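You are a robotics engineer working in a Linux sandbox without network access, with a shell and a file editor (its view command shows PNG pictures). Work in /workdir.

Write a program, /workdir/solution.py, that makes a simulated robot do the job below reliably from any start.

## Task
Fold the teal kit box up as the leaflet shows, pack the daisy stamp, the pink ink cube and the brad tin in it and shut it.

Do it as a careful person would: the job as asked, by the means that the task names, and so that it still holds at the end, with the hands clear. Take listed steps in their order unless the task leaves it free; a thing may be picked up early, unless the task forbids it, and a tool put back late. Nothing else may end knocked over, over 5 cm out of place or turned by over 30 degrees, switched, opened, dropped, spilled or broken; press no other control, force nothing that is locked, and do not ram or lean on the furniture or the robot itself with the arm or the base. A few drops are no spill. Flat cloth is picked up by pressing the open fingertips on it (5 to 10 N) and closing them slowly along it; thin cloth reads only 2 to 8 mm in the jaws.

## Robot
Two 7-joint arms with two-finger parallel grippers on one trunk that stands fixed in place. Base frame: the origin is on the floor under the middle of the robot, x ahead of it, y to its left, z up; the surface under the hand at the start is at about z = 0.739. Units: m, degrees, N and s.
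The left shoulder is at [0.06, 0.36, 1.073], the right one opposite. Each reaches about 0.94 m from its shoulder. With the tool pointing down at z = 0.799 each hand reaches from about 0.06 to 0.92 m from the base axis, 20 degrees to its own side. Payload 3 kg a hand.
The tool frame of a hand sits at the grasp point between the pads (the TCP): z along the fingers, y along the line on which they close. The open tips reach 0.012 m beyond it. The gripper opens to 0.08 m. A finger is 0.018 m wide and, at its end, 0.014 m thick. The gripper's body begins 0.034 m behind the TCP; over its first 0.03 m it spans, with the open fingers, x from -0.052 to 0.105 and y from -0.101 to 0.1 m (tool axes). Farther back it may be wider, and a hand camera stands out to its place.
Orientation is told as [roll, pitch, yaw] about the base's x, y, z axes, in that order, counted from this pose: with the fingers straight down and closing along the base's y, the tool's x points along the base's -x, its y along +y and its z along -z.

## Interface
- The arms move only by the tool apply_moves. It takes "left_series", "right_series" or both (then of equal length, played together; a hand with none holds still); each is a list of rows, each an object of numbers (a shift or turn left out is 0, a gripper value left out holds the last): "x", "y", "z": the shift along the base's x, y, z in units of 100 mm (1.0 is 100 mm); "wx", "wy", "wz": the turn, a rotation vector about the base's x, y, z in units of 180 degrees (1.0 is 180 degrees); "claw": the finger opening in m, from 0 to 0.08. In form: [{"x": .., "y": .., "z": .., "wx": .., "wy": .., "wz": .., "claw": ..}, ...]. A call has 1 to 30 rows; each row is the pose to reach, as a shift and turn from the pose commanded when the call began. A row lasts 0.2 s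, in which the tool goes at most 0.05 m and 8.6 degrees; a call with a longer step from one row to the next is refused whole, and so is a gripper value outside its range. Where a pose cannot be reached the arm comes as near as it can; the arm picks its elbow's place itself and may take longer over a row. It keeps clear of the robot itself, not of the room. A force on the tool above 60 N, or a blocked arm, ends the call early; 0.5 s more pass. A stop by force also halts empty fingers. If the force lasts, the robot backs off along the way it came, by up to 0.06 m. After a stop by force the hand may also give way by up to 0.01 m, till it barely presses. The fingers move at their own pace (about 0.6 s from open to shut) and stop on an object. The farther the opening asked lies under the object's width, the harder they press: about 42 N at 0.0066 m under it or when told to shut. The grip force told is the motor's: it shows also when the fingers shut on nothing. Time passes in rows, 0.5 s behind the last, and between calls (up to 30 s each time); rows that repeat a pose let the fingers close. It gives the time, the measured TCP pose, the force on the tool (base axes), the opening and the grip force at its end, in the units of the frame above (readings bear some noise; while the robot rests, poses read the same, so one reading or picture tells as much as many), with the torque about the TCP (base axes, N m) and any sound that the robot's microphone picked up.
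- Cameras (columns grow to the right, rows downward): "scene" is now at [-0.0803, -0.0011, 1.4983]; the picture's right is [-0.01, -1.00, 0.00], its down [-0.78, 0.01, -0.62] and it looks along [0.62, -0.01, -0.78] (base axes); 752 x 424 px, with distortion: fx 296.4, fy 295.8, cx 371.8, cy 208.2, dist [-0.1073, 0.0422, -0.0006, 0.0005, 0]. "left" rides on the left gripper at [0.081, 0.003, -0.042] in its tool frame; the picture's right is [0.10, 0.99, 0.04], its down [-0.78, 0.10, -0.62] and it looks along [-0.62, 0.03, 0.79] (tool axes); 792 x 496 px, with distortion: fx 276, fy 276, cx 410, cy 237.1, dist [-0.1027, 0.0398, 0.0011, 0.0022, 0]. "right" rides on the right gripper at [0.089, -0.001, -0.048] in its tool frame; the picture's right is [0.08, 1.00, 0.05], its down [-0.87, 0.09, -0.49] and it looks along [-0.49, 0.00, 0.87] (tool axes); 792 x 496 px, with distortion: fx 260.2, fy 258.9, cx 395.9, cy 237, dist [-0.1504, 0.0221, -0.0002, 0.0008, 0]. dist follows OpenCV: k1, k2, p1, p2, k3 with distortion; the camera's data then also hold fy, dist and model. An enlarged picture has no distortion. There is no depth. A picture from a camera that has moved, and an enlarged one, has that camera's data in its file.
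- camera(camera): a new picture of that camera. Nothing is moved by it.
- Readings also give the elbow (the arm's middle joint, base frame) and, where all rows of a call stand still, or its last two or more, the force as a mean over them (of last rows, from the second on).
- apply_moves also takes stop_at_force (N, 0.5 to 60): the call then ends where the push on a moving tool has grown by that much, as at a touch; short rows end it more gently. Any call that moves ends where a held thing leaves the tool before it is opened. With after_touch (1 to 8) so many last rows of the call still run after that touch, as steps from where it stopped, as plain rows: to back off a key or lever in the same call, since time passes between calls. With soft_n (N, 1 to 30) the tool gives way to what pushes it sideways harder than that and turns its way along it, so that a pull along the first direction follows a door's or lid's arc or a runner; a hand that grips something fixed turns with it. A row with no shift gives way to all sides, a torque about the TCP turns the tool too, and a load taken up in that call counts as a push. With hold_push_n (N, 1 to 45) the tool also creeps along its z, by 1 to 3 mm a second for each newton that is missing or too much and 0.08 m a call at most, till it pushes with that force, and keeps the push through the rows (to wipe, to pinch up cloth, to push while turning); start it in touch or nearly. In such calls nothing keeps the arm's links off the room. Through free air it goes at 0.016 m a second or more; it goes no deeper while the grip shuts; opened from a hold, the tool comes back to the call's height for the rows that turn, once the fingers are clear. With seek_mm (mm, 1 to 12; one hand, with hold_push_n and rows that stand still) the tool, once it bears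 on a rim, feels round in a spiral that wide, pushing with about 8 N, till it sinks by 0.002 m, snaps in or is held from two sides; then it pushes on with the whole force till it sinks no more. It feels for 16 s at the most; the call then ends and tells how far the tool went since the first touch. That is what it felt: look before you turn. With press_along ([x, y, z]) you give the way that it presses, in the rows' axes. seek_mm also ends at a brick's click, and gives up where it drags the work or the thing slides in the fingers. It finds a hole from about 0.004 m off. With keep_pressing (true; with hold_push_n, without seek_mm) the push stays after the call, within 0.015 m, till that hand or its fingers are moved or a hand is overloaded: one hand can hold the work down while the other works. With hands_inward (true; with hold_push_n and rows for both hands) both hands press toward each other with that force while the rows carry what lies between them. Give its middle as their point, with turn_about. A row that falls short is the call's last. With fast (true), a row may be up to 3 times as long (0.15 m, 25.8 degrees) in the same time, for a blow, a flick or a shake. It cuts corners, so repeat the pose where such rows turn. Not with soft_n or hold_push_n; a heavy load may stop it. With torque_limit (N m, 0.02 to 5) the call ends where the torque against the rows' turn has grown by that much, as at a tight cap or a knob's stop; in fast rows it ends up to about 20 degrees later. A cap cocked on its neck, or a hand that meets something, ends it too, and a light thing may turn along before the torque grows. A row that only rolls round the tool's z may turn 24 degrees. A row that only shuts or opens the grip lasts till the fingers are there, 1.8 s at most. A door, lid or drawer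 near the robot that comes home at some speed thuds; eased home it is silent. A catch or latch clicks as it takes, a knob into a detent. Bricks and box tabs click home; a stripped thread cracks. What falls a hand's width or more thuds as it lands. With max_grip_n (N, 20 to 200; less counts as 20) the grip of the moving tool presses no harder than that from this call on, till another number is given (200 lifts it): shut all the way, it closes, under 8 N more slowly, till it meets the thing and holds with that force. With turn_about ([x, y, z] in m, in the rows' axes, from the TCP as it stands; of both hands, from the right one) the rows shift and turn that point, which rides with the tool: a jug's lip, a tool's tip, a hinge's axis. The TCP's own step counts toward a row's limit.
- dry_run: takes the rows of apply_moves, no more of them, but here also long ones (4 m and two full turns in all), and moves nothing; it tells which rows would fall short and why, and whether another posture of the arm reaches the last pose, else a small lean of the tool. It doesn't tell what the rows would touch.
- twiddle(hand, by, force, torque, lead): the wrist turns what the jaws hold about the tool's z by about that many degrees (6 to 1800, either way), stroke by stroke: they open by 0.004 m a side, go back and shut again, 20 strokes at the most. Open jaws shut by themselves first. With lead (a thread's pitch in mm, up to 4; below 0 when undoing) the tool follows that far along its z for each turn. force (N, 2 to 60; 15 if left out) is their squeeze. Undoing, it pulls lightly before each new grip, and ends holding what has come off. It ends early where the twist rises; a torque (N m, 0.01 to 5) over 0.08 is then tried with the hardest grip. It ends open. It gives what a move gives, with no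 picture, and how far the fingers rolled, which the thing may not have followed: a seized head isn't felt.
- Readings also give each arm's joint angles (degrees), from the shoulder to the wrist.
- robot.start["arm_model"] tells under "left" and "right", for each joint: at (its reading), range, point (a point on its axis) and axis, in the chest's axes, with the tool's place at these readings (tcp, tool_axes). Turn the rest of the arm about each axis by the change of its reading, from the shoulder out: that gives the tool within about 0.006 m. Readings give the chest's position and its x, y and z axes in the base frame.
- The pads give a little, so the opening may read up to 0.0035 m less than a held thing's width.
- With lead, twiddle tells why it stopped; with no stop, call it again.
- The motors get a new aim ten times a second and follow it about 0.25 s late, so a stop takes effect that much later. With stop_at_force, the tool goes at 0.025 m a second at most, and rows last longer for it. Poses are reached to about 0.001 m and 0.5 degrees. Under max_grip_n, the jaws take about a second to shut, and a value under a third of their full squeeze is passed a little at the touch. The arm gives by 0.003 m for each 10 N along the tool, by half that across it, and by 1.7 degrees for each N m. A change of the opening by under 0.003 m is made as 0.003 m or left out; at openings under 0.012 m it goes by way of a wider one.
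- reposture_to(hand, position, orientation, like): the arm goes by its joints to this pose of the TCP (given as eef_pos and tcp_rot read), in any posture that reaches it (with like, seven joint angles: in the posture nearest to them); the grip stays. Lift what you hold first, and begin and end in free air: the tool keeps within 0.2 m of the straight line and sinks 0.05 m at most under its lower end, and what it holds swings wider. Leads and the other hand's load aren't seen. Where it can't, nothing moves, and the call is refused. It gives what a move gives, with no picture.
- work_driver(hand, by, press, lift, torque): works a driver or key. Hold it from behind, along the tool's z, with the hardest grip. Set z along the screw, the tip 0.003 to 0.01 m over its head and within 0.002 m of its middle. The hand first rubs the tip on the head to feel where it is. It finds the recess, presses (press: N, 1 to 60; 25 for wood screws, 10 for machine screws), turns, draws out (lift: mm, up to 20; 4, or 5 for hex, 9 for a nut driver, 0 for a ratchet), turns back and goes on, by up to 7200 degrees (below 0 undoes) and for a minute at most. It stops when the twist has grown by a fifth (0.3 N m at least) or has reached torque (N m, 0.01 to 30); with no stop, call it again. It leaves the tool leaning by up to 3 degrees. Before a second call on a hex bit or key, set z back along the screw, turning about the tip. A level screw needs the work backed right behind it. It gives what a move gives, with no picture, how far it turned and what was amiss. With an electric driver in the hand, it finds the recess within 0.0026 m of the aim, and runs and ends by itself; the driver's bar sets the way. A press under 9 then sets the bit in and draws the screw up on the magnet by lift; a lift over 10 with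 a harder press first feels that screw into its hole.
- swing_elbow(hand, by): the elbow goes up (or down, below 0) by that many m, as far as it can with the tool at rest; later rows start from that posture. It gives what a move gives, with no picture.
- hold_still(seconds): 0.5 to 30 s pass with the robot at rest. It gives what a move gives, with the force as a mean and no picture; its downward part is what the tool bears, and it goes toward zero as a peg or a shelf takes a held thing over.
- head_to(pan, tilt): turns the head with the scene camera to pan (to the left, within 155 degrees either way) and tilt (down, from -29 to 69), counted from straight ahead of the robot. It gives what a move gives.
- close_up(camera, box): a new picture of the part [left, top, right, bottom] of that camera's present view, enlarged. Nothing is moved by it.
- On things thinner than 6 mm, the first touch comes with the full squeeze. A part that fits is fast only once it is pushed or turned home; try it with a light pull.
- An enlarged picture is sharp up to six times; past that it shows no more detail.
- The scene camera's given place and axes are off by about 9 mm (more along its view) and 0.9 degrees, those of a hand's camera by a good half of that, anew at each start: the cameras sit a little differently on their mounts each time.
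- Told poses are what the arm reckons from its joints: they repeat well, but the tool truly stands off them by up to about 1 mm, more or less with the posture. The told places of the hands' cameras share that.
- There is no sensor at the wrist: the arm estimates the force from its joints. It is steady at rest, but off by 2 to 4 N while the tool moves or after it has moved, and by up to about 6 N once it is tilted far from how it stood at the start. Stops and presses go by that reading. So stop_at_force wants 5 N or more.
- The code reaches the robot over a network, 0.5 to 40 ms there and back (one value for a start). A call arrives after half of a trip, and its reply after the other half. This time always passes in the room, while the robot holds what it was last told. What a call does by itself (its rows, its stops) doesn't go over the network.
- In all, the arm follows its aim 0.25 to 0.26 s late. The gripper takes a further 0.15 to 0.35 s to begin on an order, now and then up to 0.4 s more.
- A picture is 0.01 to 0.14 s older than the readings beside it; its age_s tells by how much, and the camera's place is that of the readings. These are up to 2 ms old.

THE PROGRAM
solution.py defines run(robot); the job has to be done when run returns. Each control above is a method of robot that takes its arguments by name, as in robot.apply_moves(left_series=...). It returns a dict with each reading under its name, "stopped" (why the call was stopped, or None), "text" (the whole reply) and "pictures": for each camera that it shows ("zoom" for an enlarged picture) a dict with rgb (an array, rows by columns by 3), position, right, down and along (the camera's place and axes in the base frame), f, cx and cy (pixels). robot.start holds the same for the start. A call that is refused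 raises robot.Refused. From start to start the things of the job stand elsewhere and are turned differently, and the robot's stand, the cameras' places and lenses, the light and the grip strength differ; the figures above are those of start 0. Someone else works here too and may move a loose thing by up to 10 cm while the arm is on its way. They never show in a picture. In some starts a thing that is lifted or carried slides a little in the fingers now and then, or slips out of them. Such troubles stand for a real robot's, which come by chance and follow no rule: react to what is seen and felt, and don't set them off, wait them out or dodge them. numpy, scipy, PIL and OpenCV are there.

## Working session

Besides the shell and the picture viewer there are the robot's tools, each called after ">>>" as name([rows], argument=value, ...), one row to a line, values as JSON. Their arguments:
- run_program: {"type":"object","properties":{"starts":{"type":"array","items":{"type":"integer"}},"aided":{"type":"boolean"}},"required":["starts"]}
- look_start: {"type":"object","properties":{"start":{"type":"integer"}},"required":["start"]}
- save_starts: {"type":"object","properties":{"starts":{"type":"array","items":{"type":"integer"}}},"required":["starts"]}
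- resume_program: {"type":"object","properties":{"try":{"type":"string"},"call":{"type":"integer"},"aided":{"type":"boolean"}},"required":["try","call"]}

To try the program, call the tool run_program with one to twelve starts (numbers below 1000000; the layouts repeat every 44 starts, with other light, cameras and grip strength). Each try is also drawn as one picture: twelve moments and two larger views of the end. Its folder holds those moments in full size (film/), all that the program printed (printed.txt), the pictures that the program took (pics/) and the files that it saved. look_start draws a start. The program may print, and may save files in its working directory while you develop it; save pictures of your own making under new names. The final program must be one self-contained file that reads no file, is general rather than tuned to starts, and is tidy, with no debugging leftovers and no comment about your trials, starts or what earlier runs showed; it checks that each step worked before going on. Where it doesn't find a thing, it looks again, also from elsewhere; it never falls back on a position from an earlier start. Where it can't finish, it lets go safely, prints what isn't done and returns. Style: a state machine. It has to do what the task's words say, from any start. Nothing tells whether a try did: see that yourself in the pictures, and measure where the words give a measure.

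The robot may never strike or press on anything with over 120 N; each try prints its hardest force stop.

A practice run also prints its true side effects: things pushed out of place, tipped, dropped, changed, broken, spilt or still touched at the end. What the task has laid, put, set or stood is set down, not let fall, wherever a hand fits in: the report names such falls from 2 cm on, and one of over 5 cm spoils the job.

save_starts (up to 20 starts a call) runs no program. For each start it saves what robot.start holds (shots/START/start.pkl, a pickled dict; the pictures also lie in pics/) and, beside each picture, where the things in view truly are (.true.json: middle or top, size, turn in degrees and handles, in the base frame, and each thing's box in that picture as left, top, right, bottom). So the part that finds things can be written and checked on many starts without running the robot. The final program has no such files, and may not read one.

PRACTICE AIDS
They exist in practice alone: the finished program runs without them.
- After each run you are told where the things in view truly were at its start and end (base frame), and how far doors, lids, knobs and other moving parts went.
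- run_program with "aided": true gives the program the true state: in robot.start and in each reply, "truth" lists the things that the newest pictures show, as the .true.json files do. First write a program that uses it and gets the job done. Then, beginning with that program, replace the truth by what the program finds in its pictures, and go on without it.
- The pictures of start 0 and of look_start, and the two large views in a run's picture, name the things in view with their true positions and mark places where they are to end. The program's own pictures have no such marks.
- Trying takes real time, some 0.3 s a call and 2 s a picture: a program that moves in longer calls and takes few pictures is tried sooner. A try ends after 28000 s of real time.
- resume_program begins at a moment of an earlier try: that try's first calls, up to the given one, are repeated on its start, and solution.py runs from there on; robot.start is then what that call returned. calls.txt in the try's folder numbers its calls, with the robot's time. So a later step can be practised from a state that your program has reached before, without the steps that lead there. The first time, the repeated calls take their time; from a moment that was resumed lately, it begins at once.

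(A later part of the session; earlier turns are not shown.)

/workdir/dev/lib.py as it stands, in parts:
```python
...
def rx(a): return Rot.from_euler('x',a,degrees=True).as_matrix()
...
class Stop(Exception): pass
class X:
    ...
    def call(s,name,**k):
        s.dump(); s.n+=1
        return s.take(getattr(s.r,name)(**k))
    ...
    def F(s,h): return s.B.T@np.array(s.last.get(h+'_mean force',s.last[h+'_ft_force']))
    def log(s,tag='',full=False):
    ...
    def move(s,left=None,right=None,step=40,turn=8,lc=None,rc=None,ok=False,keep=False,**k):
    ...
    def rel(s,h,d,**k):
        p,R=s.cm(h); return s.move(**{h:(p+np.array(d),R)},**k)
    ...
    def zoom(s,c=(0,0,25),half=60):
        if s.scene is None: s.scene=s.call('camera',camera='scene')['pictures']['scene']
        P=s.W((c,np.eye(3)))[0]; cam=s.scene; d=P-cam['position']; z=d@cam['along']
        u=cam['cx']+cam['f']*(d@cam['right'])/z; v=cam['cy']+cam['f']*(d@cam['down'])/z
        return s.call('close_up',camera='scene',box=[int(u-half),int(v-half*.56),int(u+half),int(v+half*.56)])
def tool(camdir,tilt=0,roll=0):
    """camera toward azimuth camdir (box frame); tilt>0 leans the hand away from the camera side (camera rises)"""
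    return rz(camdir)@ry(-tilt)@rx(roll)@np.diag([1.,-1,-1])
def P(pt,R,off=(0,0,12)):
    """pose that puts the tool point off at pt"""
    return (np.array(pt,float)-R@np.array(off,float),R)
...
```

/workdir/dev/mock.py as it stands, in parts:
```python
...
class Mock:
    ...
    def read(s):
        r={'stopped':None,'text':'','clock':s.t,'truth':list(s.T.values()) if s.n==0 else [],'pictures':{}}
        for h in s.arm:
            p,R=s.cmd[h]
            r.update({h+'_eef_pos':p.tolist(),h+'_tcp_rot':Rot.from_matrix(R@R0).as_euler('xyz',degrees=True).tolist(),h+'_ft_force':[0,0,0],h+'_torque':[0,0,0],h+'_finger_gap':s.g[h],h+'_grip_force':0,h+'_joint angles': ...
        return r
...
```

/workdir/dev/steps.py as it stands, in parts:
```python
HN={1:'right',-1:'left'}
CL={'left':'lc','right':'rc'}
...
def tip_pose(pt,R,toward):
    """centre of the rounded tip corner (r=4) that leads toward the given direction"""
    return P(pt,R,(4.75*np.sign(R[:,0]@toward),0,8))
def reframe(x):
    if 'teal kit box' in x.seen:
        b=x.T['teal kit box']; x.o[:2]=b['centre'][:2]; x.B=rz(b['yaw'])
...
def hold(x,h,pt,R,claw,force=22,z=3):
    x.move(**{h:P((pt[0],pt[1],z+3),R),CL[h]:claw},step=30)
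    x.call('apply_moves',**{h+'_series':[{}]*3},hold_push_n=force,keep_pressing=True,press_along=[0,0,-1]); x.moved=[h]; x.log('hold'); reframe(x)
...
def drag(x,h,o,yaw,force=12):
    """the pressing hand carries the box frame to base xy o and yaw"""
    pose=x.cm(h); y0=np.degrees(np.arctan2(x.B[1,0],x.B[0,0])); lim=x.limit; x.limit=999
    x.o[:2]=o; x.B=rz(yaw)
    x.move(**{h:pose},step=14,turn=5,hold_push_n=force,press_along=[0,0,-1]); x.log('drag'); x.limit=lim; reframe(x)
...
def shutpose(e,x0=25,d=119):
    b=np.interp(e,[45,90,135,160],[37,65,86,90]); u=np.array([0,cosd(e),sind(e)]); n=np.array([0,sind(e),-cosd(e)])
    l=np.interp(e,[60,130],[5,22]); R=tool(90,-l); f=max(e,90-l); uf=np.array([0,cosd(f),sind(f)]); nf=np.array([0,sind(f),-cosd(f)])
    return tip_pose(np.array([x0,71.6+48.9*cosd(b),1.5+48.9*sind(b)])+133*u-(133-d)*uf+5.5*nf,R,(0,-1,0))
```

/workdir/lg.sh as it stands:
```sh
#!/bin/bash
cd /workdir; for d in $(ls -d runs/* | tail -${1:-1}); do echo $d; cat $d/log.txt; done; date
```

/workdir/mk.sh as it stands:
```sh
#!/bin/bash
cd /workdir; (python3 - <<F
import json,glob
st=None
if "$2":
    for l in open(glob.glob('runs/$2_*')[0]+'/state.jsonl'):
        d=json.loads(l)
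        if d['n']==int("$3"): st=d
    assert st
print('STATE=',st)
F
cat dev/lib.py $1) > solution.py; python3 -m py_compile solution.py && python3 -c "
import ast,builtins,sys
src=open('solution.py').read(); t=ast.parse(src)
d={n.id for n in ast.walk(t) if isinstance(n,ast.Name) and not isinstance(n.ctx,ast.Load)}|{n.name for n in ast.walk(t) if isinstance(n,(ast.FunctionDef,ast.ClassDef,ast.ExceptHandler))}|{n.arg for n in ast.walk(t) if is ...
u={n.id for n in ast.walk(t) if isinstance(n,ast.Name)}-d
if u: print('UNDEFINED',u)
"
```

View /tmp/a.png

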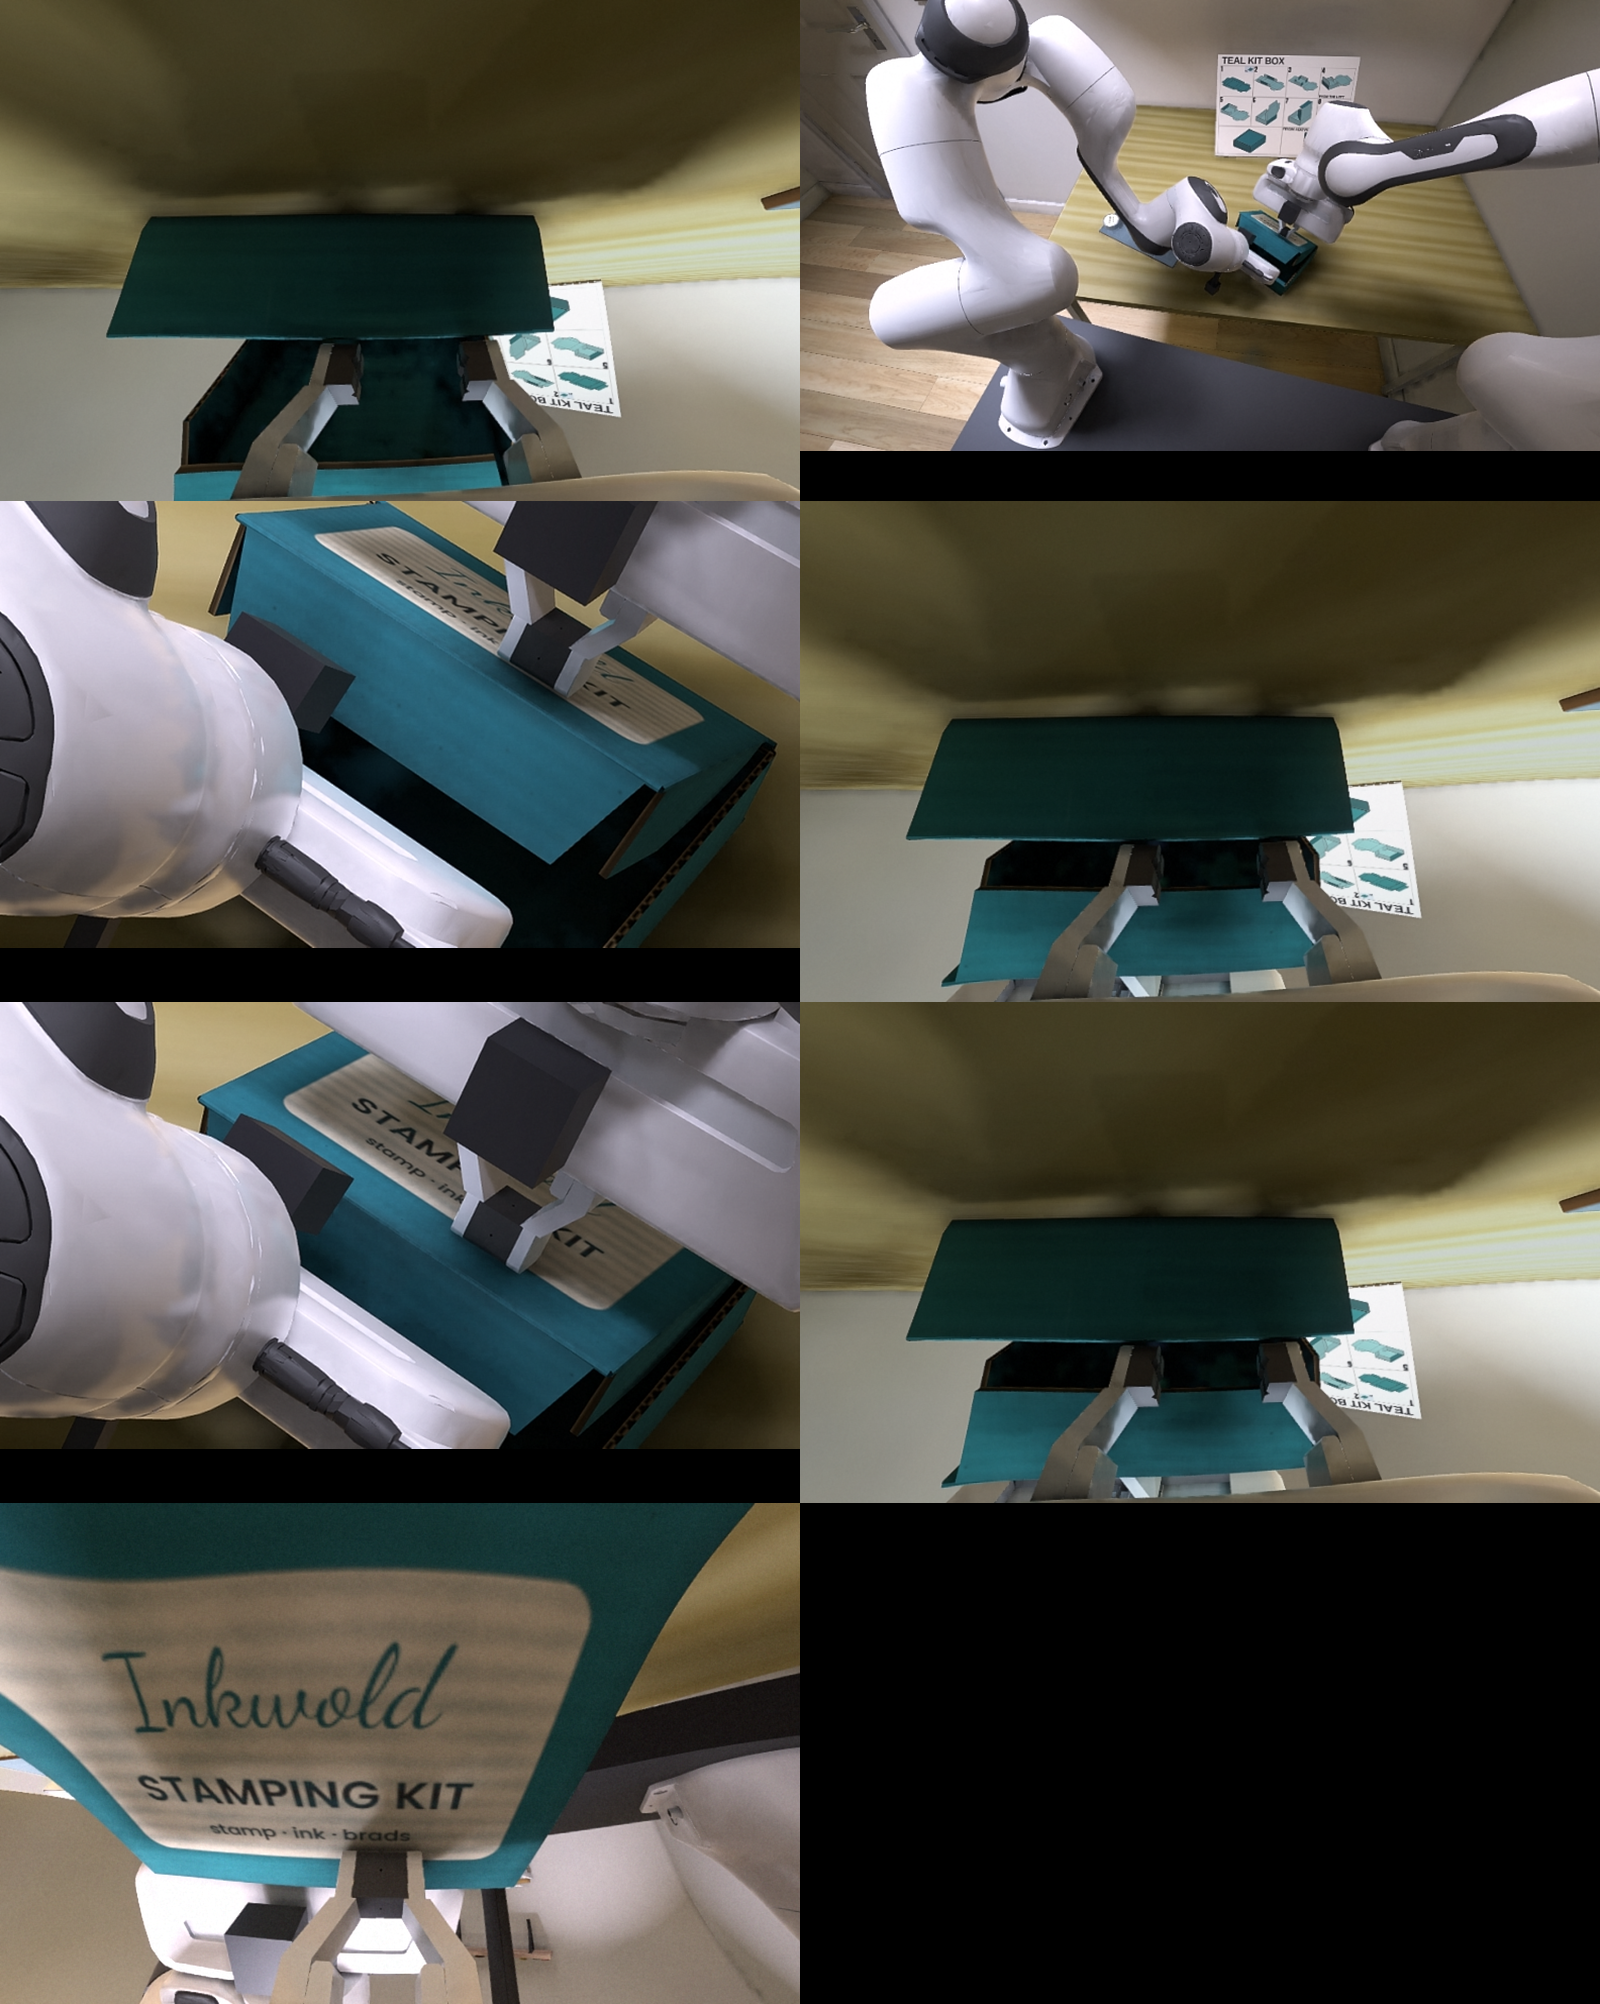

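```bash
cd /workdir
cat > dev/m.py <<'E'
def main(x):
    reframe(x); x.limit=30
    RH=tool(270,-38)
    x.move(left=[tip_pose((-30,-70,62),RH,(0,-1,0)),tip_pose((-30,-110,75),RH,(0,-1,0))],step=15); x.log('off',True)
    e0=150
    for e in (156,160,163,166,170,174,177):
        x.move(right=[shutpose(a) for a in np.linspace(e0,e,(e-e0)//2+2)]); x.log(f'e{e}'); e0=e
        if e in (166,): x.call('camera',camera='left')
        if np.linalg.norm(x.F('right'))>15: raise Stop()
    x.call('apply_moves',right_series=[{}]*10,hold_push_n=6,press_along=[0,0,-1]); x.log('press6',True)
    x.call('apply_moves',right_series=[{}]*10,hold_push_n=15,press_along=[0,0,-1]); x.log('press',True)
    x.rel('right',(0,0,60),step=6); x.log('up',True); x.zoom((0,0,50),55)
    x.call('hold_still',seconds=10); x.log('later',True)
E
./mk.sh "dev/steps.py dev/m.py" 033 192 && python3 dev/mock.py 17
```

```text
calls 206 time 28
```

>>> resume_program(try="033_start17", call=192, aided=true)

```text
start 17: the program ran to its end; ended at 466 s after 8 calls; force stops 0; side effects: kit box lid is still touched; picture: runs/034_start17/film.png
truly, at the start (base frame, m): teal kit box middle [0.505, -0.032, 0.751], turned -88.0 degrees; daisy stamp middle [0.418, 0.217, 0.765], turned -20.0 degrees; teal kit box inside top [0.507, -0.032, 0.752], turned -88.0 degrees; pink ink cube middle [0.412, 0.287, 0.766], turned 36.0 degrees; brad tin middle [0.438, 0.399, 0.765], turned 20.0 degrees; teal kit box front wall middle [0.409, -0.036, 0.751], turned to -0.0 degrees (shut 90.0, open 0.0); teal kit box wall top middle [0.381, -0.038, 0.751], turned to -0.0 degrees (shut 90.0, open 0.0); teal kit box inner wall middle [0.354, -0.039, 0.751], turned to -0.0 degrees (shut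 90.0, open 0.0); teal kit box right front ear middle [0.412, -0.147, 0.751], turned to -0.0 degrees (shut 90.0, open 0.0); teal kit box left front ear middle [0.403, 0.074, 0.751], turned to -0.0 degrees (shut 90.0, open 0.0); teal kit box right side middle [0.51, -0.144, 0.751], turned to 0.0 degrees (shut 90.0, open 0.0); teal kit box left side middle [0.5, 0.079, 0.751], turned to -0.0 degrees (shut 90.0, open 0.0); kit goods board middle [0.423, 0.299, 0.752], turned 165.0 degrees; teal kit box back wall middle [0.601, -0.028, 0.751], turned to -0.0 degrees (shut 90.0, open 0.0); teal kit box right back ear middle [0.605, -0.139, 0.751], turned to 0.0 degrees (shut 90.0, open 0.0); teal kit box left back ear middle [0.596, 0.082, 0.751], turned to 0.0 degrees (shut 90.0, open 0.0)
truly, at the end (base frame, m): teal kit box middle [0.431, -0.027, 0.751], turned -119.0 degrees; daisy stamp middle [0.418, 0.217, 0.765], turned -20.0 degrees; brad tin middle [0.438, 0.399, 0.765], turned 20.0 degrees; teal kit box lid middle [0.438, -0.031, 0.82], turned to 72.4 degrees (shut 90.0, open 0.0); teal kit box lid flap middle [0.379, 0.002, 0.82], turned to 95.2 degrees (shut 90.0, open 0.0); teal kit box wall top middle [0.371, 0.006, 0.8], turned to 84.6 degrees (shut 90.0, open 0.0); teal kit box front wall middle [0.368, 0.008, 0.776], turned to 89.4 degrees (shut 90.0, open 0.0); teal kit box right lid wing middle [0.391, -0.097, 0.803], turned to 95.8 degrees (shut 90.0, open 0.0); teal kit box right side middle [0.389, -0.103, 0.776], turned to 89.0 degrees (shut 90.0, open 0.0); teal kit box left lid wing middle [0.471, 0.045, 0.803], turned to 89.1 degrees (shut 90.0, open 0.0); kit goods board middle [0.423, 0.299, 0.752], turned 165.0 degrees
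truly, parts that move: teal kit box front wall turns from 90 (shut) to 0 (open) degrees: -0 at the start, -0 to 90.5 on the way, 89.4 at the end; teal kit box wall top turns from 90 (shut) to 0 (open) degrees: -0 at the start, -0 to 84.6 on the way, 84.6 at the end; teal kit box inner wall turns from 90 (shut) to 0 (open) degrees: -0 at the start, -0 to 95.5 on the way, 94.6 at the end; teal kit box right front ear turns from 90 (shut) to 0 (open) degrees: -0 at the start, -0 to 90 on the way, 89.6 at the end; teal kit box left front ear turns from 90 (shut) to 0 (open) degrees: -0 at the start, -0 to 90 on the way, 89.6 at the end; teal kit box right side turns from 90 (shut) to 0 (open) degrees: 0 at the start, 0 to 89 on the way, 89 at the end; teal kit box left side turns from 90 (shut) to 0 (open) degrees: -0 at the start, -0 to 89.1 on the way, 89.1 at the end; teal kit box back wall turns from 90 (shut) to 0 (open) degrees: -0 at the start, -0 to 90.5 on the way, 90.1 at the end
```

```bash
cd /workdir && ./lg.sh
```

```text
runs/034_start17
#193 off L(-29.9,-110.1,78.7) F(2,-0,-2) R(25.4,-19.6,120.9) F(-0,0,-1) | RS=89 RFE=90 LFE=90 RBE=90 FW=89 WT=84 IW=95 LID=58 RW=96 LW=89 FL=96 box(1,-4,1) y-119 t0  
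#194 e156 R(24.3,-27.1,109.2) F(-2,-0,1) | LID=65 box(-0,-6,1) y-119 t0  
#195 e160 R(24.7,-31.4,102.1) F(1,-0,2) | LID=68 box(1,-8,1) y-119 t0  
#196 e163 R(25.2,-32.6,96.5) F(-1,0,5) | LID=72 box(2,-7,1) y-119 t0  
#197 e166 R(24.9,-33.0,95.9) F(1,3,20) | FL=95 box(1,-8,1) y-119 t0  
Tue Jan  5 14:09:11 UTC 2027
```

```bash
cd /workdir
cat > dev/m.py <<'E'
def main(x):
    reframe(x); x.limit=30
    RH=tool(270,-38)
    x.move(left=[tip_pose((-30,-80,65),RH,(0,1,0)),tip_pose((-30,-62,65),RH,(0,1,0))],step=6); x.log('guide',True)
    for i in range(5):
        x.rel('right',(0,-.5,-4),step=2); x.log('down')
        if np.linalg.norm(x.F('right'))>15: raise Stop()
    x.move(left=tip_pose((-30,-110,75),RH,(0,1,0)),step=15); x.log('off',True)
    x.rel('right',(0,-1,-12),step=2); x.log('down')
    x.call('apply_moves',right_series=[{}]*10,hold_push_n=6,press_along=[0,0,-1]); x.log('press6',True)
    x.call('apply_moves',right_series=[{}]*10,hold_push_n=15,press_along=[0,0,-1]); x.log('press',True)
    x.rel('right',(0,0,60),step=6); x.log('up',True); x.zoom((0,0,50),55)
    x.call('hold_still',seconds=10); x.log('later',True)
E
./mk.sh "dev/steps.py dev/m.py" 034 195 && python3 dev/mock.py 17
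```

```text
#196 clear 14 blk/blk low 32 lcam joint 17 lJ4 err 0 ['main:253']
#197 clear 13 blk/blk low 32 lcam joint 38 rJ4 err 0 ['main:255', 'rel:102']
#198 clear 13 blk/blk low 32 lcam joint 37 rJ4 err 0 ['main:255', 'rel:102']
#199 clear 13 blk/blk low 32 lcam joint 37 rJ4 err 0 ['main:255', 'rel:102']
#200 clear 13 blk/blk low 32 lcam joint 37 rJ4 err 0 ['main:255', 'rel:102']
#201 clear 13 blk/blk low 32 lcam joint 37 rJ4 err 0 ['main:255', 'rel:102']
#202 clear 13 blk/blk low 34 lcam joint 14 lJ4 err 0 ['main:257']
calls 208 time 28
```

>>> resume_program(try="034_start17", call=195, aided=true)

```text
start 17: the program ran to its end; ended at 492 s after 14 calls; force stops 0; side effects: kit box lid is still touched; picture: runs/035_start17/film.png
truly, at the start (base frame, m): teal kit box middle [0.505, -0.032, 0.751], turned -88.0 degrees; daisy stamp middle [0.418, 0.217, 0.765], turned -20.0 degrees; teal kit box inside top [0.507, -0.032, 0.752], turned -88.0 degrees; pink ink cube middle [0.412, 0.287, 0.766], turned 36.0 degrees; brad tin middle [0.438, 0.399, 0.765], turned 20.0 degrees; teal kit box front wall middle [0.409, -0.036, 0.751], turned to -0.0 degrees (shut 90.0, open 0.0); teal kit box wall top middle [0.381, -0.038, 0.751], turned to -0.0 degrees (shut 90.0, open 0.0); teal kit box inner wall middle [0.354, -0.039, 0.751], turned to -0.0 degrees (shut 90.0, open 0.0); teal kit box right front ear middle [0.412, -0.147, 0.751], turned to -0.0 degrees (shut 90.0, open 0.0); teal kit box left front ear middle [0.403, 0.074, 0.751], turned to -0.0 degrees (shut 90.0, open 0.0); teal kit box right side middle [0.51, -0.144, 0.751], turned to 0.0 degrees (shut 90.0, open 0.0); teal kit box left side middle [0.5, 0.079, 0.751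], turned to -0.0 degrees (shut 90.0, open 0.0); kit goods board middle [0.423, 0.299, 0.752], turned 165.0 degrees; teal kit box back wall middle [0.601, -0.028, 0.751], turned to -0.0 degrees (shut 90.0, open 0.0); teal kit box right back ear middle [0.605, -0.139, 0.751], turned to 0.0 degrees (shut 90.0, open 0.0); teal kit box left back ear middle [0.596, 0.082, 0.751], turned to 0.0 degrees (shut 90.0, open 0.0)
truly, at the end (base frame, m): teal kit box middle [0.413, -0.018, 0.751], turned -122.0 degrees; daisy stamp middle [0.418, 0.217, 0.765], turned -20.0 degrees; teal kit box inside top [0.414, -0.019, 0.752], turned -122.0 degrees; brad tin middle [0.438, 0.399, 0.765], turned 20.0 degrees; teal kit box lid flap middle [0.377, 0.005, 0.856], turned to 96.0 degrees (shut 90.0, open 0.0); teal kit box wall top middle [0.355, 0.019, 0.8], turned to 83.7 degrees (shut 90.0, open 0.0); teal kit box lid middle [0.432, -0.03, 0.837], turned to 63.5 degrees (shut 90.0, open 0.0); teal kit box front wall middle [0.352, 0.021, 0.776], turned to 89.4 degrees (shut 90.0, open 0.0); teal kit box inner wall middle [0.358, 0.017, 0.777], turned to 95.4 degrees (shut 90.0, open 0.0); teal kit box right lid wing middle [0.378, -0.091, 0.823], turned to 95.7 degrees (shut 90.0, open 0.0); teal kit box right side middle [0.366, -0.091, 0.776], turned to 89.5 degrees (shut 90.0, open 0.0); teal kit box left lid wing middle [0.465, 0.047, 0.823], turned to 89.1 degrees (shut 90.0, open 0.0); teal kit box right back ear middle [0.439, -0.105, 0.776], turned to 89.1 degrees (shut 90.0, open 0.0); teal kit box left side middle [0.459, 0.055, 0.776], turned to 89.5 degrees (shut 90.0, open 0.0); teal kit box back wall middle [0.476, -0.058, 0.775], turned to 82.7 degrees (shut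 90.0, open 0.0); kit goods board middle [0.423, 0.299, 0.752], turned 165.0 degrees
truly, parts that move: teal kit box front wall turns from 90 (shut) to 0 (open) degrees: -0 at the start, -0 to 90.1 on the way, 89.4 at the end; teal kit box wall top turns from 90 (shut) to 0 (open) degrees: -0 at the start, -0 to 83.7 on the way, 83.7 at the end; teal kit box inner wall turns from 90 (shut) to 0 (open) degrees: -0 at the start, -0 to 95.4 on the way, 95.4 at the end; teal kit box right front ear turns from 90 (shut) to 0 (open) degrees: -0 at the start, -0 to -0 on the way, -0 at the end; teal kit box left front ear turns from 90 (shut) to 0 (open) degrees: -0 at the start, -0 to -0 on the way, -0 at the end; teal kit box right side turns from 90 (shut) to 0 (open) degrees: 0 at the start, 0 to 89.5 on the way, 89.5 at the end; teal kit box left side turns from 90 (shut) to 0 (open) degrees: -0 at the start, -0 to 89.5 on the way, 89.5 at the end; teal kit box back wall turns from 90 (shut) to 0 (open) degrees: -0 at the start, -0 to 90.5 on the way, 82.7 at the end
```

```bash
cd /workdir && ./lg.sh
```

```text
runs/035_start17
#196 guide L(-30.4,-70.8,68.8) F(2,-3,-1) R(24.4,-23.0,102.2) F(0,0,1) | RS=89 LS=89 RBE=90 FW=89 WT=84 BW=90 LID=68 RW=96 LW=89 FL=108 box(0,0,1) y-119 t0  
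#197 down R(24.6,-23.2,98.1) F(0,2,1) | LID=71 FL=106 box(0,1,1) y-120 t0  
#198 down R(25.0,-24.9,94.2) F(-1,1,3) | LID=73 FL=107   
#199 down R(24.4,-25.0,89.9) F(-1,1,3) | LID=76 FL=106 box(1,3,1) y-120 t0  
#200 down R(24.5,-24.8,86.3) F(-0,1,4) | LID=78 FL=104 box(0,4,1) y-121 t0  
#201 down R(24.3,-25.4,82.7) F(-0,3,4) | LID=80 box(-0,4,1) y-121 t0  
#202 off L(-30.0,-118.8,78.3) F(2,-1,0) R(24.4,-26.4,81.7) F(-1,1,2) | RS=89 LS=89 RBE=90 FW=89 WT=84 BW=90 LID=81 RW=96 LW=89 FL=96 box(0,4,1) y-121 t0  
#203 down R(24.3,-26.5,70.2) F(0,0,0) | LID=88 box(1,5,1) y-121 t0  
#204 press6 L(-29.7,-118.6,78.4) F(2,-1,0) R(24.4,-26.1,62.1) F(-1,-0,2) | RS=90 LS=90 RBE=90 FW=89 WT=84 BW=90 LID=92 RW=96 LW=89 FL=96   
#205 press L(-29.6,-118.8,78.5) F(2,-1,0) R(24.3,-26.2,61.2) F(3,-1,14) | RS=90 LS=90 RBE=90 FW=89 WT=84 BW=90 LID=93 RW=96 LW=89 FL=96   
#206 up L(-29.7,-118.6,78.4) F(2,-1,0) R(24.9,-27.0,125.2) F(1,-1,-2) | RS=90 LS=90 RBE=89 FW=89 WT=84 BW=83 LID=63 RW=96 LW=89 FL=96 box(1,-20,1) y-122 t0  
#209 later L(-29.7,-118.6,78.3) F(2,-1,0) R(24.8,-27.1,125.1) F(1,-1,-2) | RS=90 LS=90 RBE=89 FW=89 WT=84 IW=95 BW=83 LID=64 RW=96 LW=89 FL=96   
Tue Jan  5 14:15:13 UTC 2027
```

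```bash
cd /workdir
cat >> dev/steps.py <<'E'
def earslide(x,h,sx,sy):
    R=tool(-90); f=lambda y,z=24:P((sx*74,sy*y,z),R)
    x.move(**{h:f(100,75),CL[h]:30}); x.move(**{h:f(100)},step=20)
    x.move(**{h:f(33)},step=7); x.log('slid'); x.call('hold_still',seconds=7)
    x.move(**{h:[f(90),f(90,75)]},step=12); x.log('ear')
E
cat > dev/m.py <<'E'
def rockpose(a,up=0):
    H=np.array([0,71.6,1.5]); Q=rx(-a); R=rx(-a*.85)@tool(0)
    return (H+Q@(np.array([0,-68.3,30])-H)-up*R[:,2]+[0,0,np.interp(a,[0,30,60],[0,0,-2.5])],R)
def main(x):
    reframe(x)
    RH=tool(-90)
    x.move(right=P((250,100,150),tool(-45)),left=P((-20,105,90),tool(225)))
    x.move(left=P((0,105,80),RH),lc=80); hold(x,'left',(0,105),RH,80,12)
    drag(x,'left',(.43,-.06),-115)
    x.rel('left',(0,0,70)); reframe(x)
    for sx in (-1,1):
        h,o=HN[sx],HN[-sx]; RH=tool(90+90*sx,-10)
        x.move(**{h:P((sx*130,90,90),tool(-90)),o:P((-sx*55,210,80),RH),CL[o]:50}); hold(x,o,(-sx*55,210),RH,50)
        earslide(x,h,sx,1); x.rel(o,(0,0,70)); reframe(x)
    x.limit=999
    x.move(left=P((-250,150,150),tool(180)),right=P((50,0,120),tool(0)))
    x.move(right=rockpose(0,60),rc=40)
    x.move(right=rockpose(0),step=15); x.move(rc=0); x.log('pinch',True)
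    for a0 in (0,30,60):
        x.move(right=[rockpose(a) for a in np.linspace(a0,a0+30,11)[1:]],keep=True); x.log(f'{a0+30}')
    x.call('hold_still',seconds=8); x.log('held',True)
    x.move(right=[rockpose(a) for a in np.linspace(90,52,12)]); x.log('52')
    x.move(rc=40); x.log('open',True)
    x.move(right=rockpose(52,60),step=15); x.log('free',True); x.call('camera',camera='scene')
E
./mk.sh "dev/steps.py dev/m.py" 027 115 && python3 dev/mock.py 17
```

```text
#121 clear 10 l7/l5 low 67 lg1 joint 59 lJ2 err 0 ['main:264', 'rel:102']
#125 clear 18 body/l5 low 30 rg1 joint 62 lJ4 err 0 ['main:268', 'earslide:252']
#126 clear 20 body/body low 30 rg1 joint 60 lJ2 err 0 ['main:268', 'earslide:252']
#127 clear 20 body/body low 30 rg1 joint 51 lJ4 err 0 ['main:268', 'earslide:253']
#129 clear 18 body/l5 low 30 rg1 joint 54 lJ4 err 0 ['main:268', 'earslide:254']
#130 clear 17 body/body low 65 rg1 joint 44 rJ4 err 0 ['main:268', 'rel:102']
#131 clear -5 body/body low 100 lg1 joint 22 rJ4 err 0 ['main:267']
#134 clear 7 l5/body low 30 lg2 joint 26 rJ4 err 0 ['main:268', 'earslide:252']
#135 clear 5 l5/l6 low 30 lg2 joint 31 rJ4 err 0 ['main:268', 'earslide:252']
#136 clear 6 l5/l6 low 30 lg2 joint 25 rJ4 err 0 ['main:268', 'earslide:253']
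#138 clear 7 l5/l6 low 30 lg2 joint 26 rJ4 err 0 ['main:268', 'earslide:254']
#139 clear 7 l5/l6 low 65 lg2 joint 45 lJ2 err 0 ['main:268', 'rel:102']
#140 clear 17 l5/l6 low 105 rg2 joint 24 rJ4 err 0 ['main:270']
calls 151 time 75
```

>>> resume_program(try="027_start17", call=115, aided=true)

```text
start 17: the program ran to its end; ended at 276 s after 21 calls; force stops 0; side effects: kit box lid is still touched; picture: runs/036_start17/film.png
truly, at the start (base frame, m): teal kit box middle [0.505, -0.032, 0.751], turned -88.0 degrees; daisy stamp middle [0.418, 0.217, 0.765], turned -20.0 degrees; teal kit box inside top [0.507, -0.032, 0.752], turned -88.0 degrees; pink ink cube middle [0.412, 0.287, 0.766], turned 36.0 degrees; brad tin middle [0.438, 0.399, 0.765], turned 20.0 degrees; teal kit box front wall middle [0.409, -0.036, 0.751], turned to -0.0 degrees (shut 90.0, open 0.0); teal kit box wall top middle [0.381, -0.038, 0.751], turned to -0.0 degrees (shut 90.0, open 0.0); teal kit box inner wall middle [0.354, -0.039, 0.751], turned to -0.0 degrees (shut 90.0, open 0.0); teal kit box right front ear middle [0.412, -0.147, 0.751], turned to -0.0 degrees (shut 90.0, open 0.0); teal kit box left front ear middle [0.403, 0.074, 0.751], turned to -0.0 degrees (shut 90.0, open 0.0); teal kit box right side middle [0.51, -0.144, 0.751], turned to 0.0 degrees (shut 90.0, open 0.0); teal kit box left side middle [0.5, 0.079, 0.751], turned to -0.0 degrees (shut 90.0, open 0.0); kit goods board middle [0.423, 0.299, 0.752], turned 165.0 degrees; teal kit box back wall middle [0.601, -0.028, 0.751], turned to -0.0 degrees (shut 90.0, open 0.0); teal kit box right back ear middle [0.605, -0.139, 0.751], turned to 0.0 degrees (shut 90.0, open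 0.0); teal kit box left back ear middle [0.596, 0.082, 0.751], turned to 0.0 degrees (shut 90.0, open 0.0)
truly, at the end (base frame, m): teal kit box middle [0.442, -0.057, 0.751], turned -111.0 degrees; daisy stamp middle [0.418, 0.217, 0.765], turned -20.0 degrees; teal kit box inside top [0.444, -0.058, 0.752], turned -111.0 degrees; pink ink cube middle [0.412, 0.287, 0.766], turned 36.0 degrees; brad tin middle [0.438, 0.399, 0.765], turned 20.0 degrees; teal kit box left lid wing middle [0.656, -0.034, 0.751], turned to 0.1 degrees (shut 90.0, open 0.0); teal kit box lid middle [0.617, -0.126, 0.751], turned to 0.0 degrees (shut 90.0, open 0.0); teal kit box right back ear middle [0.49, -0.141, 0.776], turned to 76.2 degrees (shut 90.0, open 0.0); teal kit box lid flap middle [0.697, -0.158, 0.751], turned to 0.1 degrees (shut 90.0, open 0.0); teal kit box right side middle [0.411, -0.138, 0.776], turned to 89.2 degrees (shut 90.0, open 0.0); teal kit box back wall middle [0.532, -0.093, 0.751], turned to -0.0 degrees (shut 90.0, open 0.0); teal kit box right lid wing middle [0.583, -0.221, 0.751], turned to 0.1 degrees (shut 90.0, open 0.0); teal kit box left back ear middle [0.528, -0.027, 0.776], turned to 88.8 degrees (shut 90.0, open 0.0); teal kit box wall top middle [0.379, -0.032, 0.8], turned to 88.8 degrees (shut 90.0, open 0.0); teal kit box inner wall middle [0.382, -0.034, 0.776], turned to 90.4 degrees (shut 90.0, open 0.0); teal kit box front wall middle [0.376, -0.031, 0.776], turned to 89.4 degrees (shut 90.0, open 0.0)
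truly, parts that move: teal kit box front wall turns from 90 (shut) to 0 (open) degrees: -0 at the start, -0 to 92.9 on the way, 89.4 at the end; teal kit box wall top turns from 90 (shut) to 0 (open) degrees: -0 at the start, -0.4 to 99 on the way, 88.8 at the end; teal kit box inner wall turns from 90 (shut) to 0 (open) degrees: -0 at the start, -0 to 109.3 on the way, 90.4 at the end; teal kit box right front ear turns from 90 (shut) to 0 (open) degrees: -0 at the start, -9.9 to 135 on the way, 89.6 at the end; teal kit box left front ear turns from 90 (shut) to 0 (open) degrees: -0 at the start, -7.7 to 134.9 on the way, 89.6 at the end; teal kit box right side turns from 90 (shut) to 0 (open) degrees: 0 at the start, 0 to 139.3 on the way, 89.2 at the end; teal kit box left side turns from 90 (shut) to 0 (open) degrees: -0 at the start, -0 to 138.2 on the way, 89.3 at the end; teal kit box back wall turns from 90 (shut) to 0 (open) degrees: -0 at the start, -0.7 to 0.1 on the way, -0 at the end
```

```bash
cd /workdir && ./lg.sh
```

```text
runs/036_start17
#119 hold L(0.4,106.0,14.9) F(-2,-3,8) | RS=89 LS=89 RBE=76 LBE=79 WT=89 IW=90 box(0,0,1) y-88 t0  
#120 drag L(-0.3,106.1,15.0) F(-1,1,11) | FW=89 box(-7,9,1) y-111 t0  
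#124 hold R(57.1,210.7,16.6) F(2,-3,17) | LFE=90 box(-1,1,1) y-111 t0  
#127 slid L(-73.6,33.2,35.7) F(1,1,0) | LBE=149 box(-0,1,1) y-111 t0  
#129 ear L(-74.0,90.2,86.8) F(1,-3,-2) | LBE=89   
#133 hold L(-57.0,211.6,16.2) F(3,-4,15) | RFE=90 box(1,1,1) y-111 t0  
#134 STOP L(-57.3,211.0,16.0) F(3,-6,21) R(109.8,92.1,97.2) F(2,-1,1) | RS=89 RFE=90 RBE=76 LBE=89 WT=89 IW=90 box(0,0,1) y-111 t0 short ['right hand out of reach, approached as far as the arm can: row 1 (row 1: the arm would meet the other arm; short by 0.009 m and 0.0 degrees)']
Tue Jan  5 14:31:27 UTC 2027
```

```bash
cd /workdir && python3 - <<'E'
s=open('dev/m.py').read()
i=s.index("    RH=tool(-90)\n"); j=s.index("    x.limit=999")
s=s[:i]+'''    RH=tool(180,-10)
    x.move(left=P((-90,-68,90),RH),lc=40); x.move(left=P((-50,-68.3,80),RH),right=P((130,90,90),tool(-90)))
    x.move(left=P((-50,-68.3,28),RH),step=20); x.move(lc=0); x.rel('left',(0,0,-3)); reframe(x)
    earslide(x,'right',1,1); x.move(lc=40); x.rel('left',(0,0,70)); reframe(x)
'''+s[j:].replace("P((-250,150,150),tool(180))","P((-250,-50,150),tool(180))")
open('dev/m.py','w').write(s)
E
./mk.sh "dev/steps.py dev/m.py" 036 130 && python3 dev/mock.py 17
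```

```text
#138 clear 12 body/body low 49 lg1 joint 28 rJ4 err 0 ['main:263', 'earslide:253']
#140 clear 12 body/body low 49 lg1 joint 29 rJ4 err 0 ['main:263', 'earslide:254']
calls 154 time 50
```

>>> resume_program(try="036_start17", call=130, aided=true)

```text
start 17: the program ran to its end; ended at 325 s after 24 calls; force stops 0; side effects: none; picture: runs/037_start17/film.png
truly, at the start (base frame, m): teal kit box middle [0.505, -0.032, 0.751], turned -88.0 degrees; daisy stamp middle [0.418, 0.217, 0.765], turned -20.0 degrees; teal kit box inside top [0.507, -0.032, 0.752], turned -88.0 degrees; pink ink cube middle [0.412, 0.287, 0.766], turned 36.0 degrees; brad tin middle [0.438, 0.399, 0.765], turned 20.0 degrees; teal kit box front wall middle [0.409, -0.036, 0.751], turned to -0.0 degrees (shut 90.0, open 0.0); teal kit box wall top middle [0.381, -0.038, 0.751], turned to -0.0 degrees (shut 90.0, open 0.0); teal kit box inner wall middle [0.354, -0.039, 0.751], turned to -0.0 degrees (shut 90.0, open 0.0); teal kit box right front ear middle [0.412, -0.147, 0.751], turned to -0.0 degrees (shut 90.0, open 0.0); teal kit box left front ear middle [0.403, 0.074, 0.751], turned to -0.0 degrees (shut 90.0, open 0.0); teal kit box right side middle [0.51, -0.144, 0.751], turned to 0.0 degrees (shut 90.0, open 0.0); teal kit box left side middle [0.5, 0.079, 0.751], turned to -0.0 degrees (shut 90.0, open 0.0); kit goods board middle [0.423, 0.299, 0.752], turned 165.0 degrees; teal kit box back wall middle [0.601, -0.028, 0.751], turned to -0.0 degrees (shut 90.0, open 0.0); teal kit box right back ear middle [0.605, -0.139, 0.751], turned to 0.0 degrees (shut 90.0, open 0.0); teal kit box left back ear middle [0.596, 0.082, 0.751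], turned to 0.0 degrees (shut 90.0, open 0.0)
truly, at the end (base frame, m): teal kit box middle [0.459, -0.061, 0.751], turned -111.0 degrees; daisy stamp middle [0.418, 0.217, 0.765], turned -20.0 degrees; teal kit box inside top [0.461, -0.062, 0.752], turned -111.0 degrees; pink ink cube middle [0.412, 0.287, 0.766], turned 36.0 degrees; brad tin middle [0.438, 0.399, 0.765], turned 20.0 degrees; teal kit box wall top middle [0.395, -0.037, 0.8], turned to 86.5 degrees (shut 90.0, open 0.0); teal kit box right back ear middle [0.502, -0.141, 0.776], turned to 88.1 degrees (shut 90.0, open 0.0); teal kit box left back ear middle [0.545, -0.03, 0.776], turned to 87.8 degrees (shut 90.0, open 0.0); teal kit box back wall middle [0.545, -0.094, 0.765], turned to 35.3 degrees (shut 90.0, open 0.0); teal kit box lid middle [0.614, -0.12, 0.818], turned to 0.1 degrees (shut 90.0, open 0.0); teal kit box right side middle [0.428, -0.142, 0.776], turned to 89.2 degrees (shut 90.0, open 0.0); teal kit box left side middle [0.49, 0.02, 0.776], turned to 89.3 degrees (shut 90.0, open 0.0); teal kit box inner wall middle [0.398, -0.038, 0.776], turned to 92.6 degrees (shut 90.0, open 0.0); teal kit box front wall middle [0.392, -0.036, 0.776], turned to 89.4 degrees (shut 90.0, open 0.0); teal kit box right front ear middle [0.375, -0.091, 0.776], turned to 89.6 degrees (shut 90.0, open 0.0); teal kit box left front ear middle [0.415, 0.017, 0.776], turned to 89.6 degrees (shut 90.0, open 0.0)
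truly, parts that move: teal kit box front wall turns from 90 (shut) to 0 (open) degrees: -0 at the start, -0 to 90.5 on the way, 89.4 at the end; teal kit box wall top turns from 90 (shut) to 0 (open) degrees: -0 at the start, -0 to 88.8 on the way, 86.5 at the end; teal kit box inner wall turns from 90 (shut) to 0 (open) degrees: -0 at the start, -0 to 93 on the way, 92.6 at the end; teal kit box right front ear turns from 90 (shut) to 0 (open) degrees: -0 at the start, -0 to 89.6 on the way, 89.6 at the end; teal kit box left front ear turns from 90 (shut) to 0 (open) degrees: -0 at the start, -0 to 90 on the way, 89.6 at the end; teal kit box right side turns from 90 (shut) to 0 (open) degrees: 0 at the start, 0 to 89.2 on the way, 89.2 at the end; teal kit box left side turns from 90 (shut) to 0 (open) degrees: -0 at the start, -0 to 89.3 on the way, 89.3 at the end; teal kit box back wall turns from 90 (shut) to 0 (open) degrees: -0 at the start, -0 to 75.7 on the way, 35.3 at the end
```

```bash
cd /workdir && ./lg.sh
```

```text
runs/037_start17
#138 slid R(74.5,33.7,36.1) F(-1,-0,1) | RS=89 LS=89 LFE=90 RBE=150 LBE=89 FW=90 WT=89 IW=92 box(0,0,1) y-111 t0  
#140 ear R(74.6,89.6,87.1) F(-1,-1,-2) | RBE=89 box(-0,1,1) y-111 t0  
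#146 pinch L(-249.6,-50.3,162.3) F(1,-1,-0) R(0.3,-68.2,29.5) F(-0,-0,2) | RS=89 LS=89 LFE=90 RBE=89 LBE=89 FW=90 WT=88 IW=92 box(0,0,1) y-111 t0  
#147 30 R(0.4,-35.1,95.4) F(-0,-2,-0) | LBE=88 BW=13 LID=10 box(0,16,41) y-111 t24  
#148 60 R(0.3,27.3,133.6) F(-0,1,1) | RBE=88 BW=40 LID=9 box(-0,50,63) y-111 t49  
#149 90 R(-0.0,100.0,144.1) F(3,-1,17) | IW=93 BW=76 LID=0 box(-0,90,70) y-111 t75  
#150 held L(-249.6,-50.6,162.4) F(2,-1,-0) R(-0.1,100.4,144.1) F(4,-1,18) | RS=89 LS=89 LFE=90 RBE=88 LBE=88 FW=90 WT=88 IW=93 BW=76 box(-0,90,70) y-111 t76  
#151 52 R(0.5,8.3,121.7) F(-1,1,0) | BW=43 box(0,39,53) y-111 t44  
#152 open L(-249.7,-50.3,162.3) F(2,-1,0) R(0.6,8.5,121.7) F(-1,-0,-0) | RS=89 LS=89 LFE=90 RBE=88 LBE=88 FW=89 WT=86 IW=93 BW=34 box(-0,22,26) y-111 t20  
#153 free L(-249.7,-50.3,162.3) F(1,-1,0) R(-0.1,49.4,170.7) F(-1,0,-1) | RS=89 LS=89 LFE=90 RBE=88 LBE=88 FW=89 WT=86 IW=93 BW=35 box(-0,17,1) y-111 t0  
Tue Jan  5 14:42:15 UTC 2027
```

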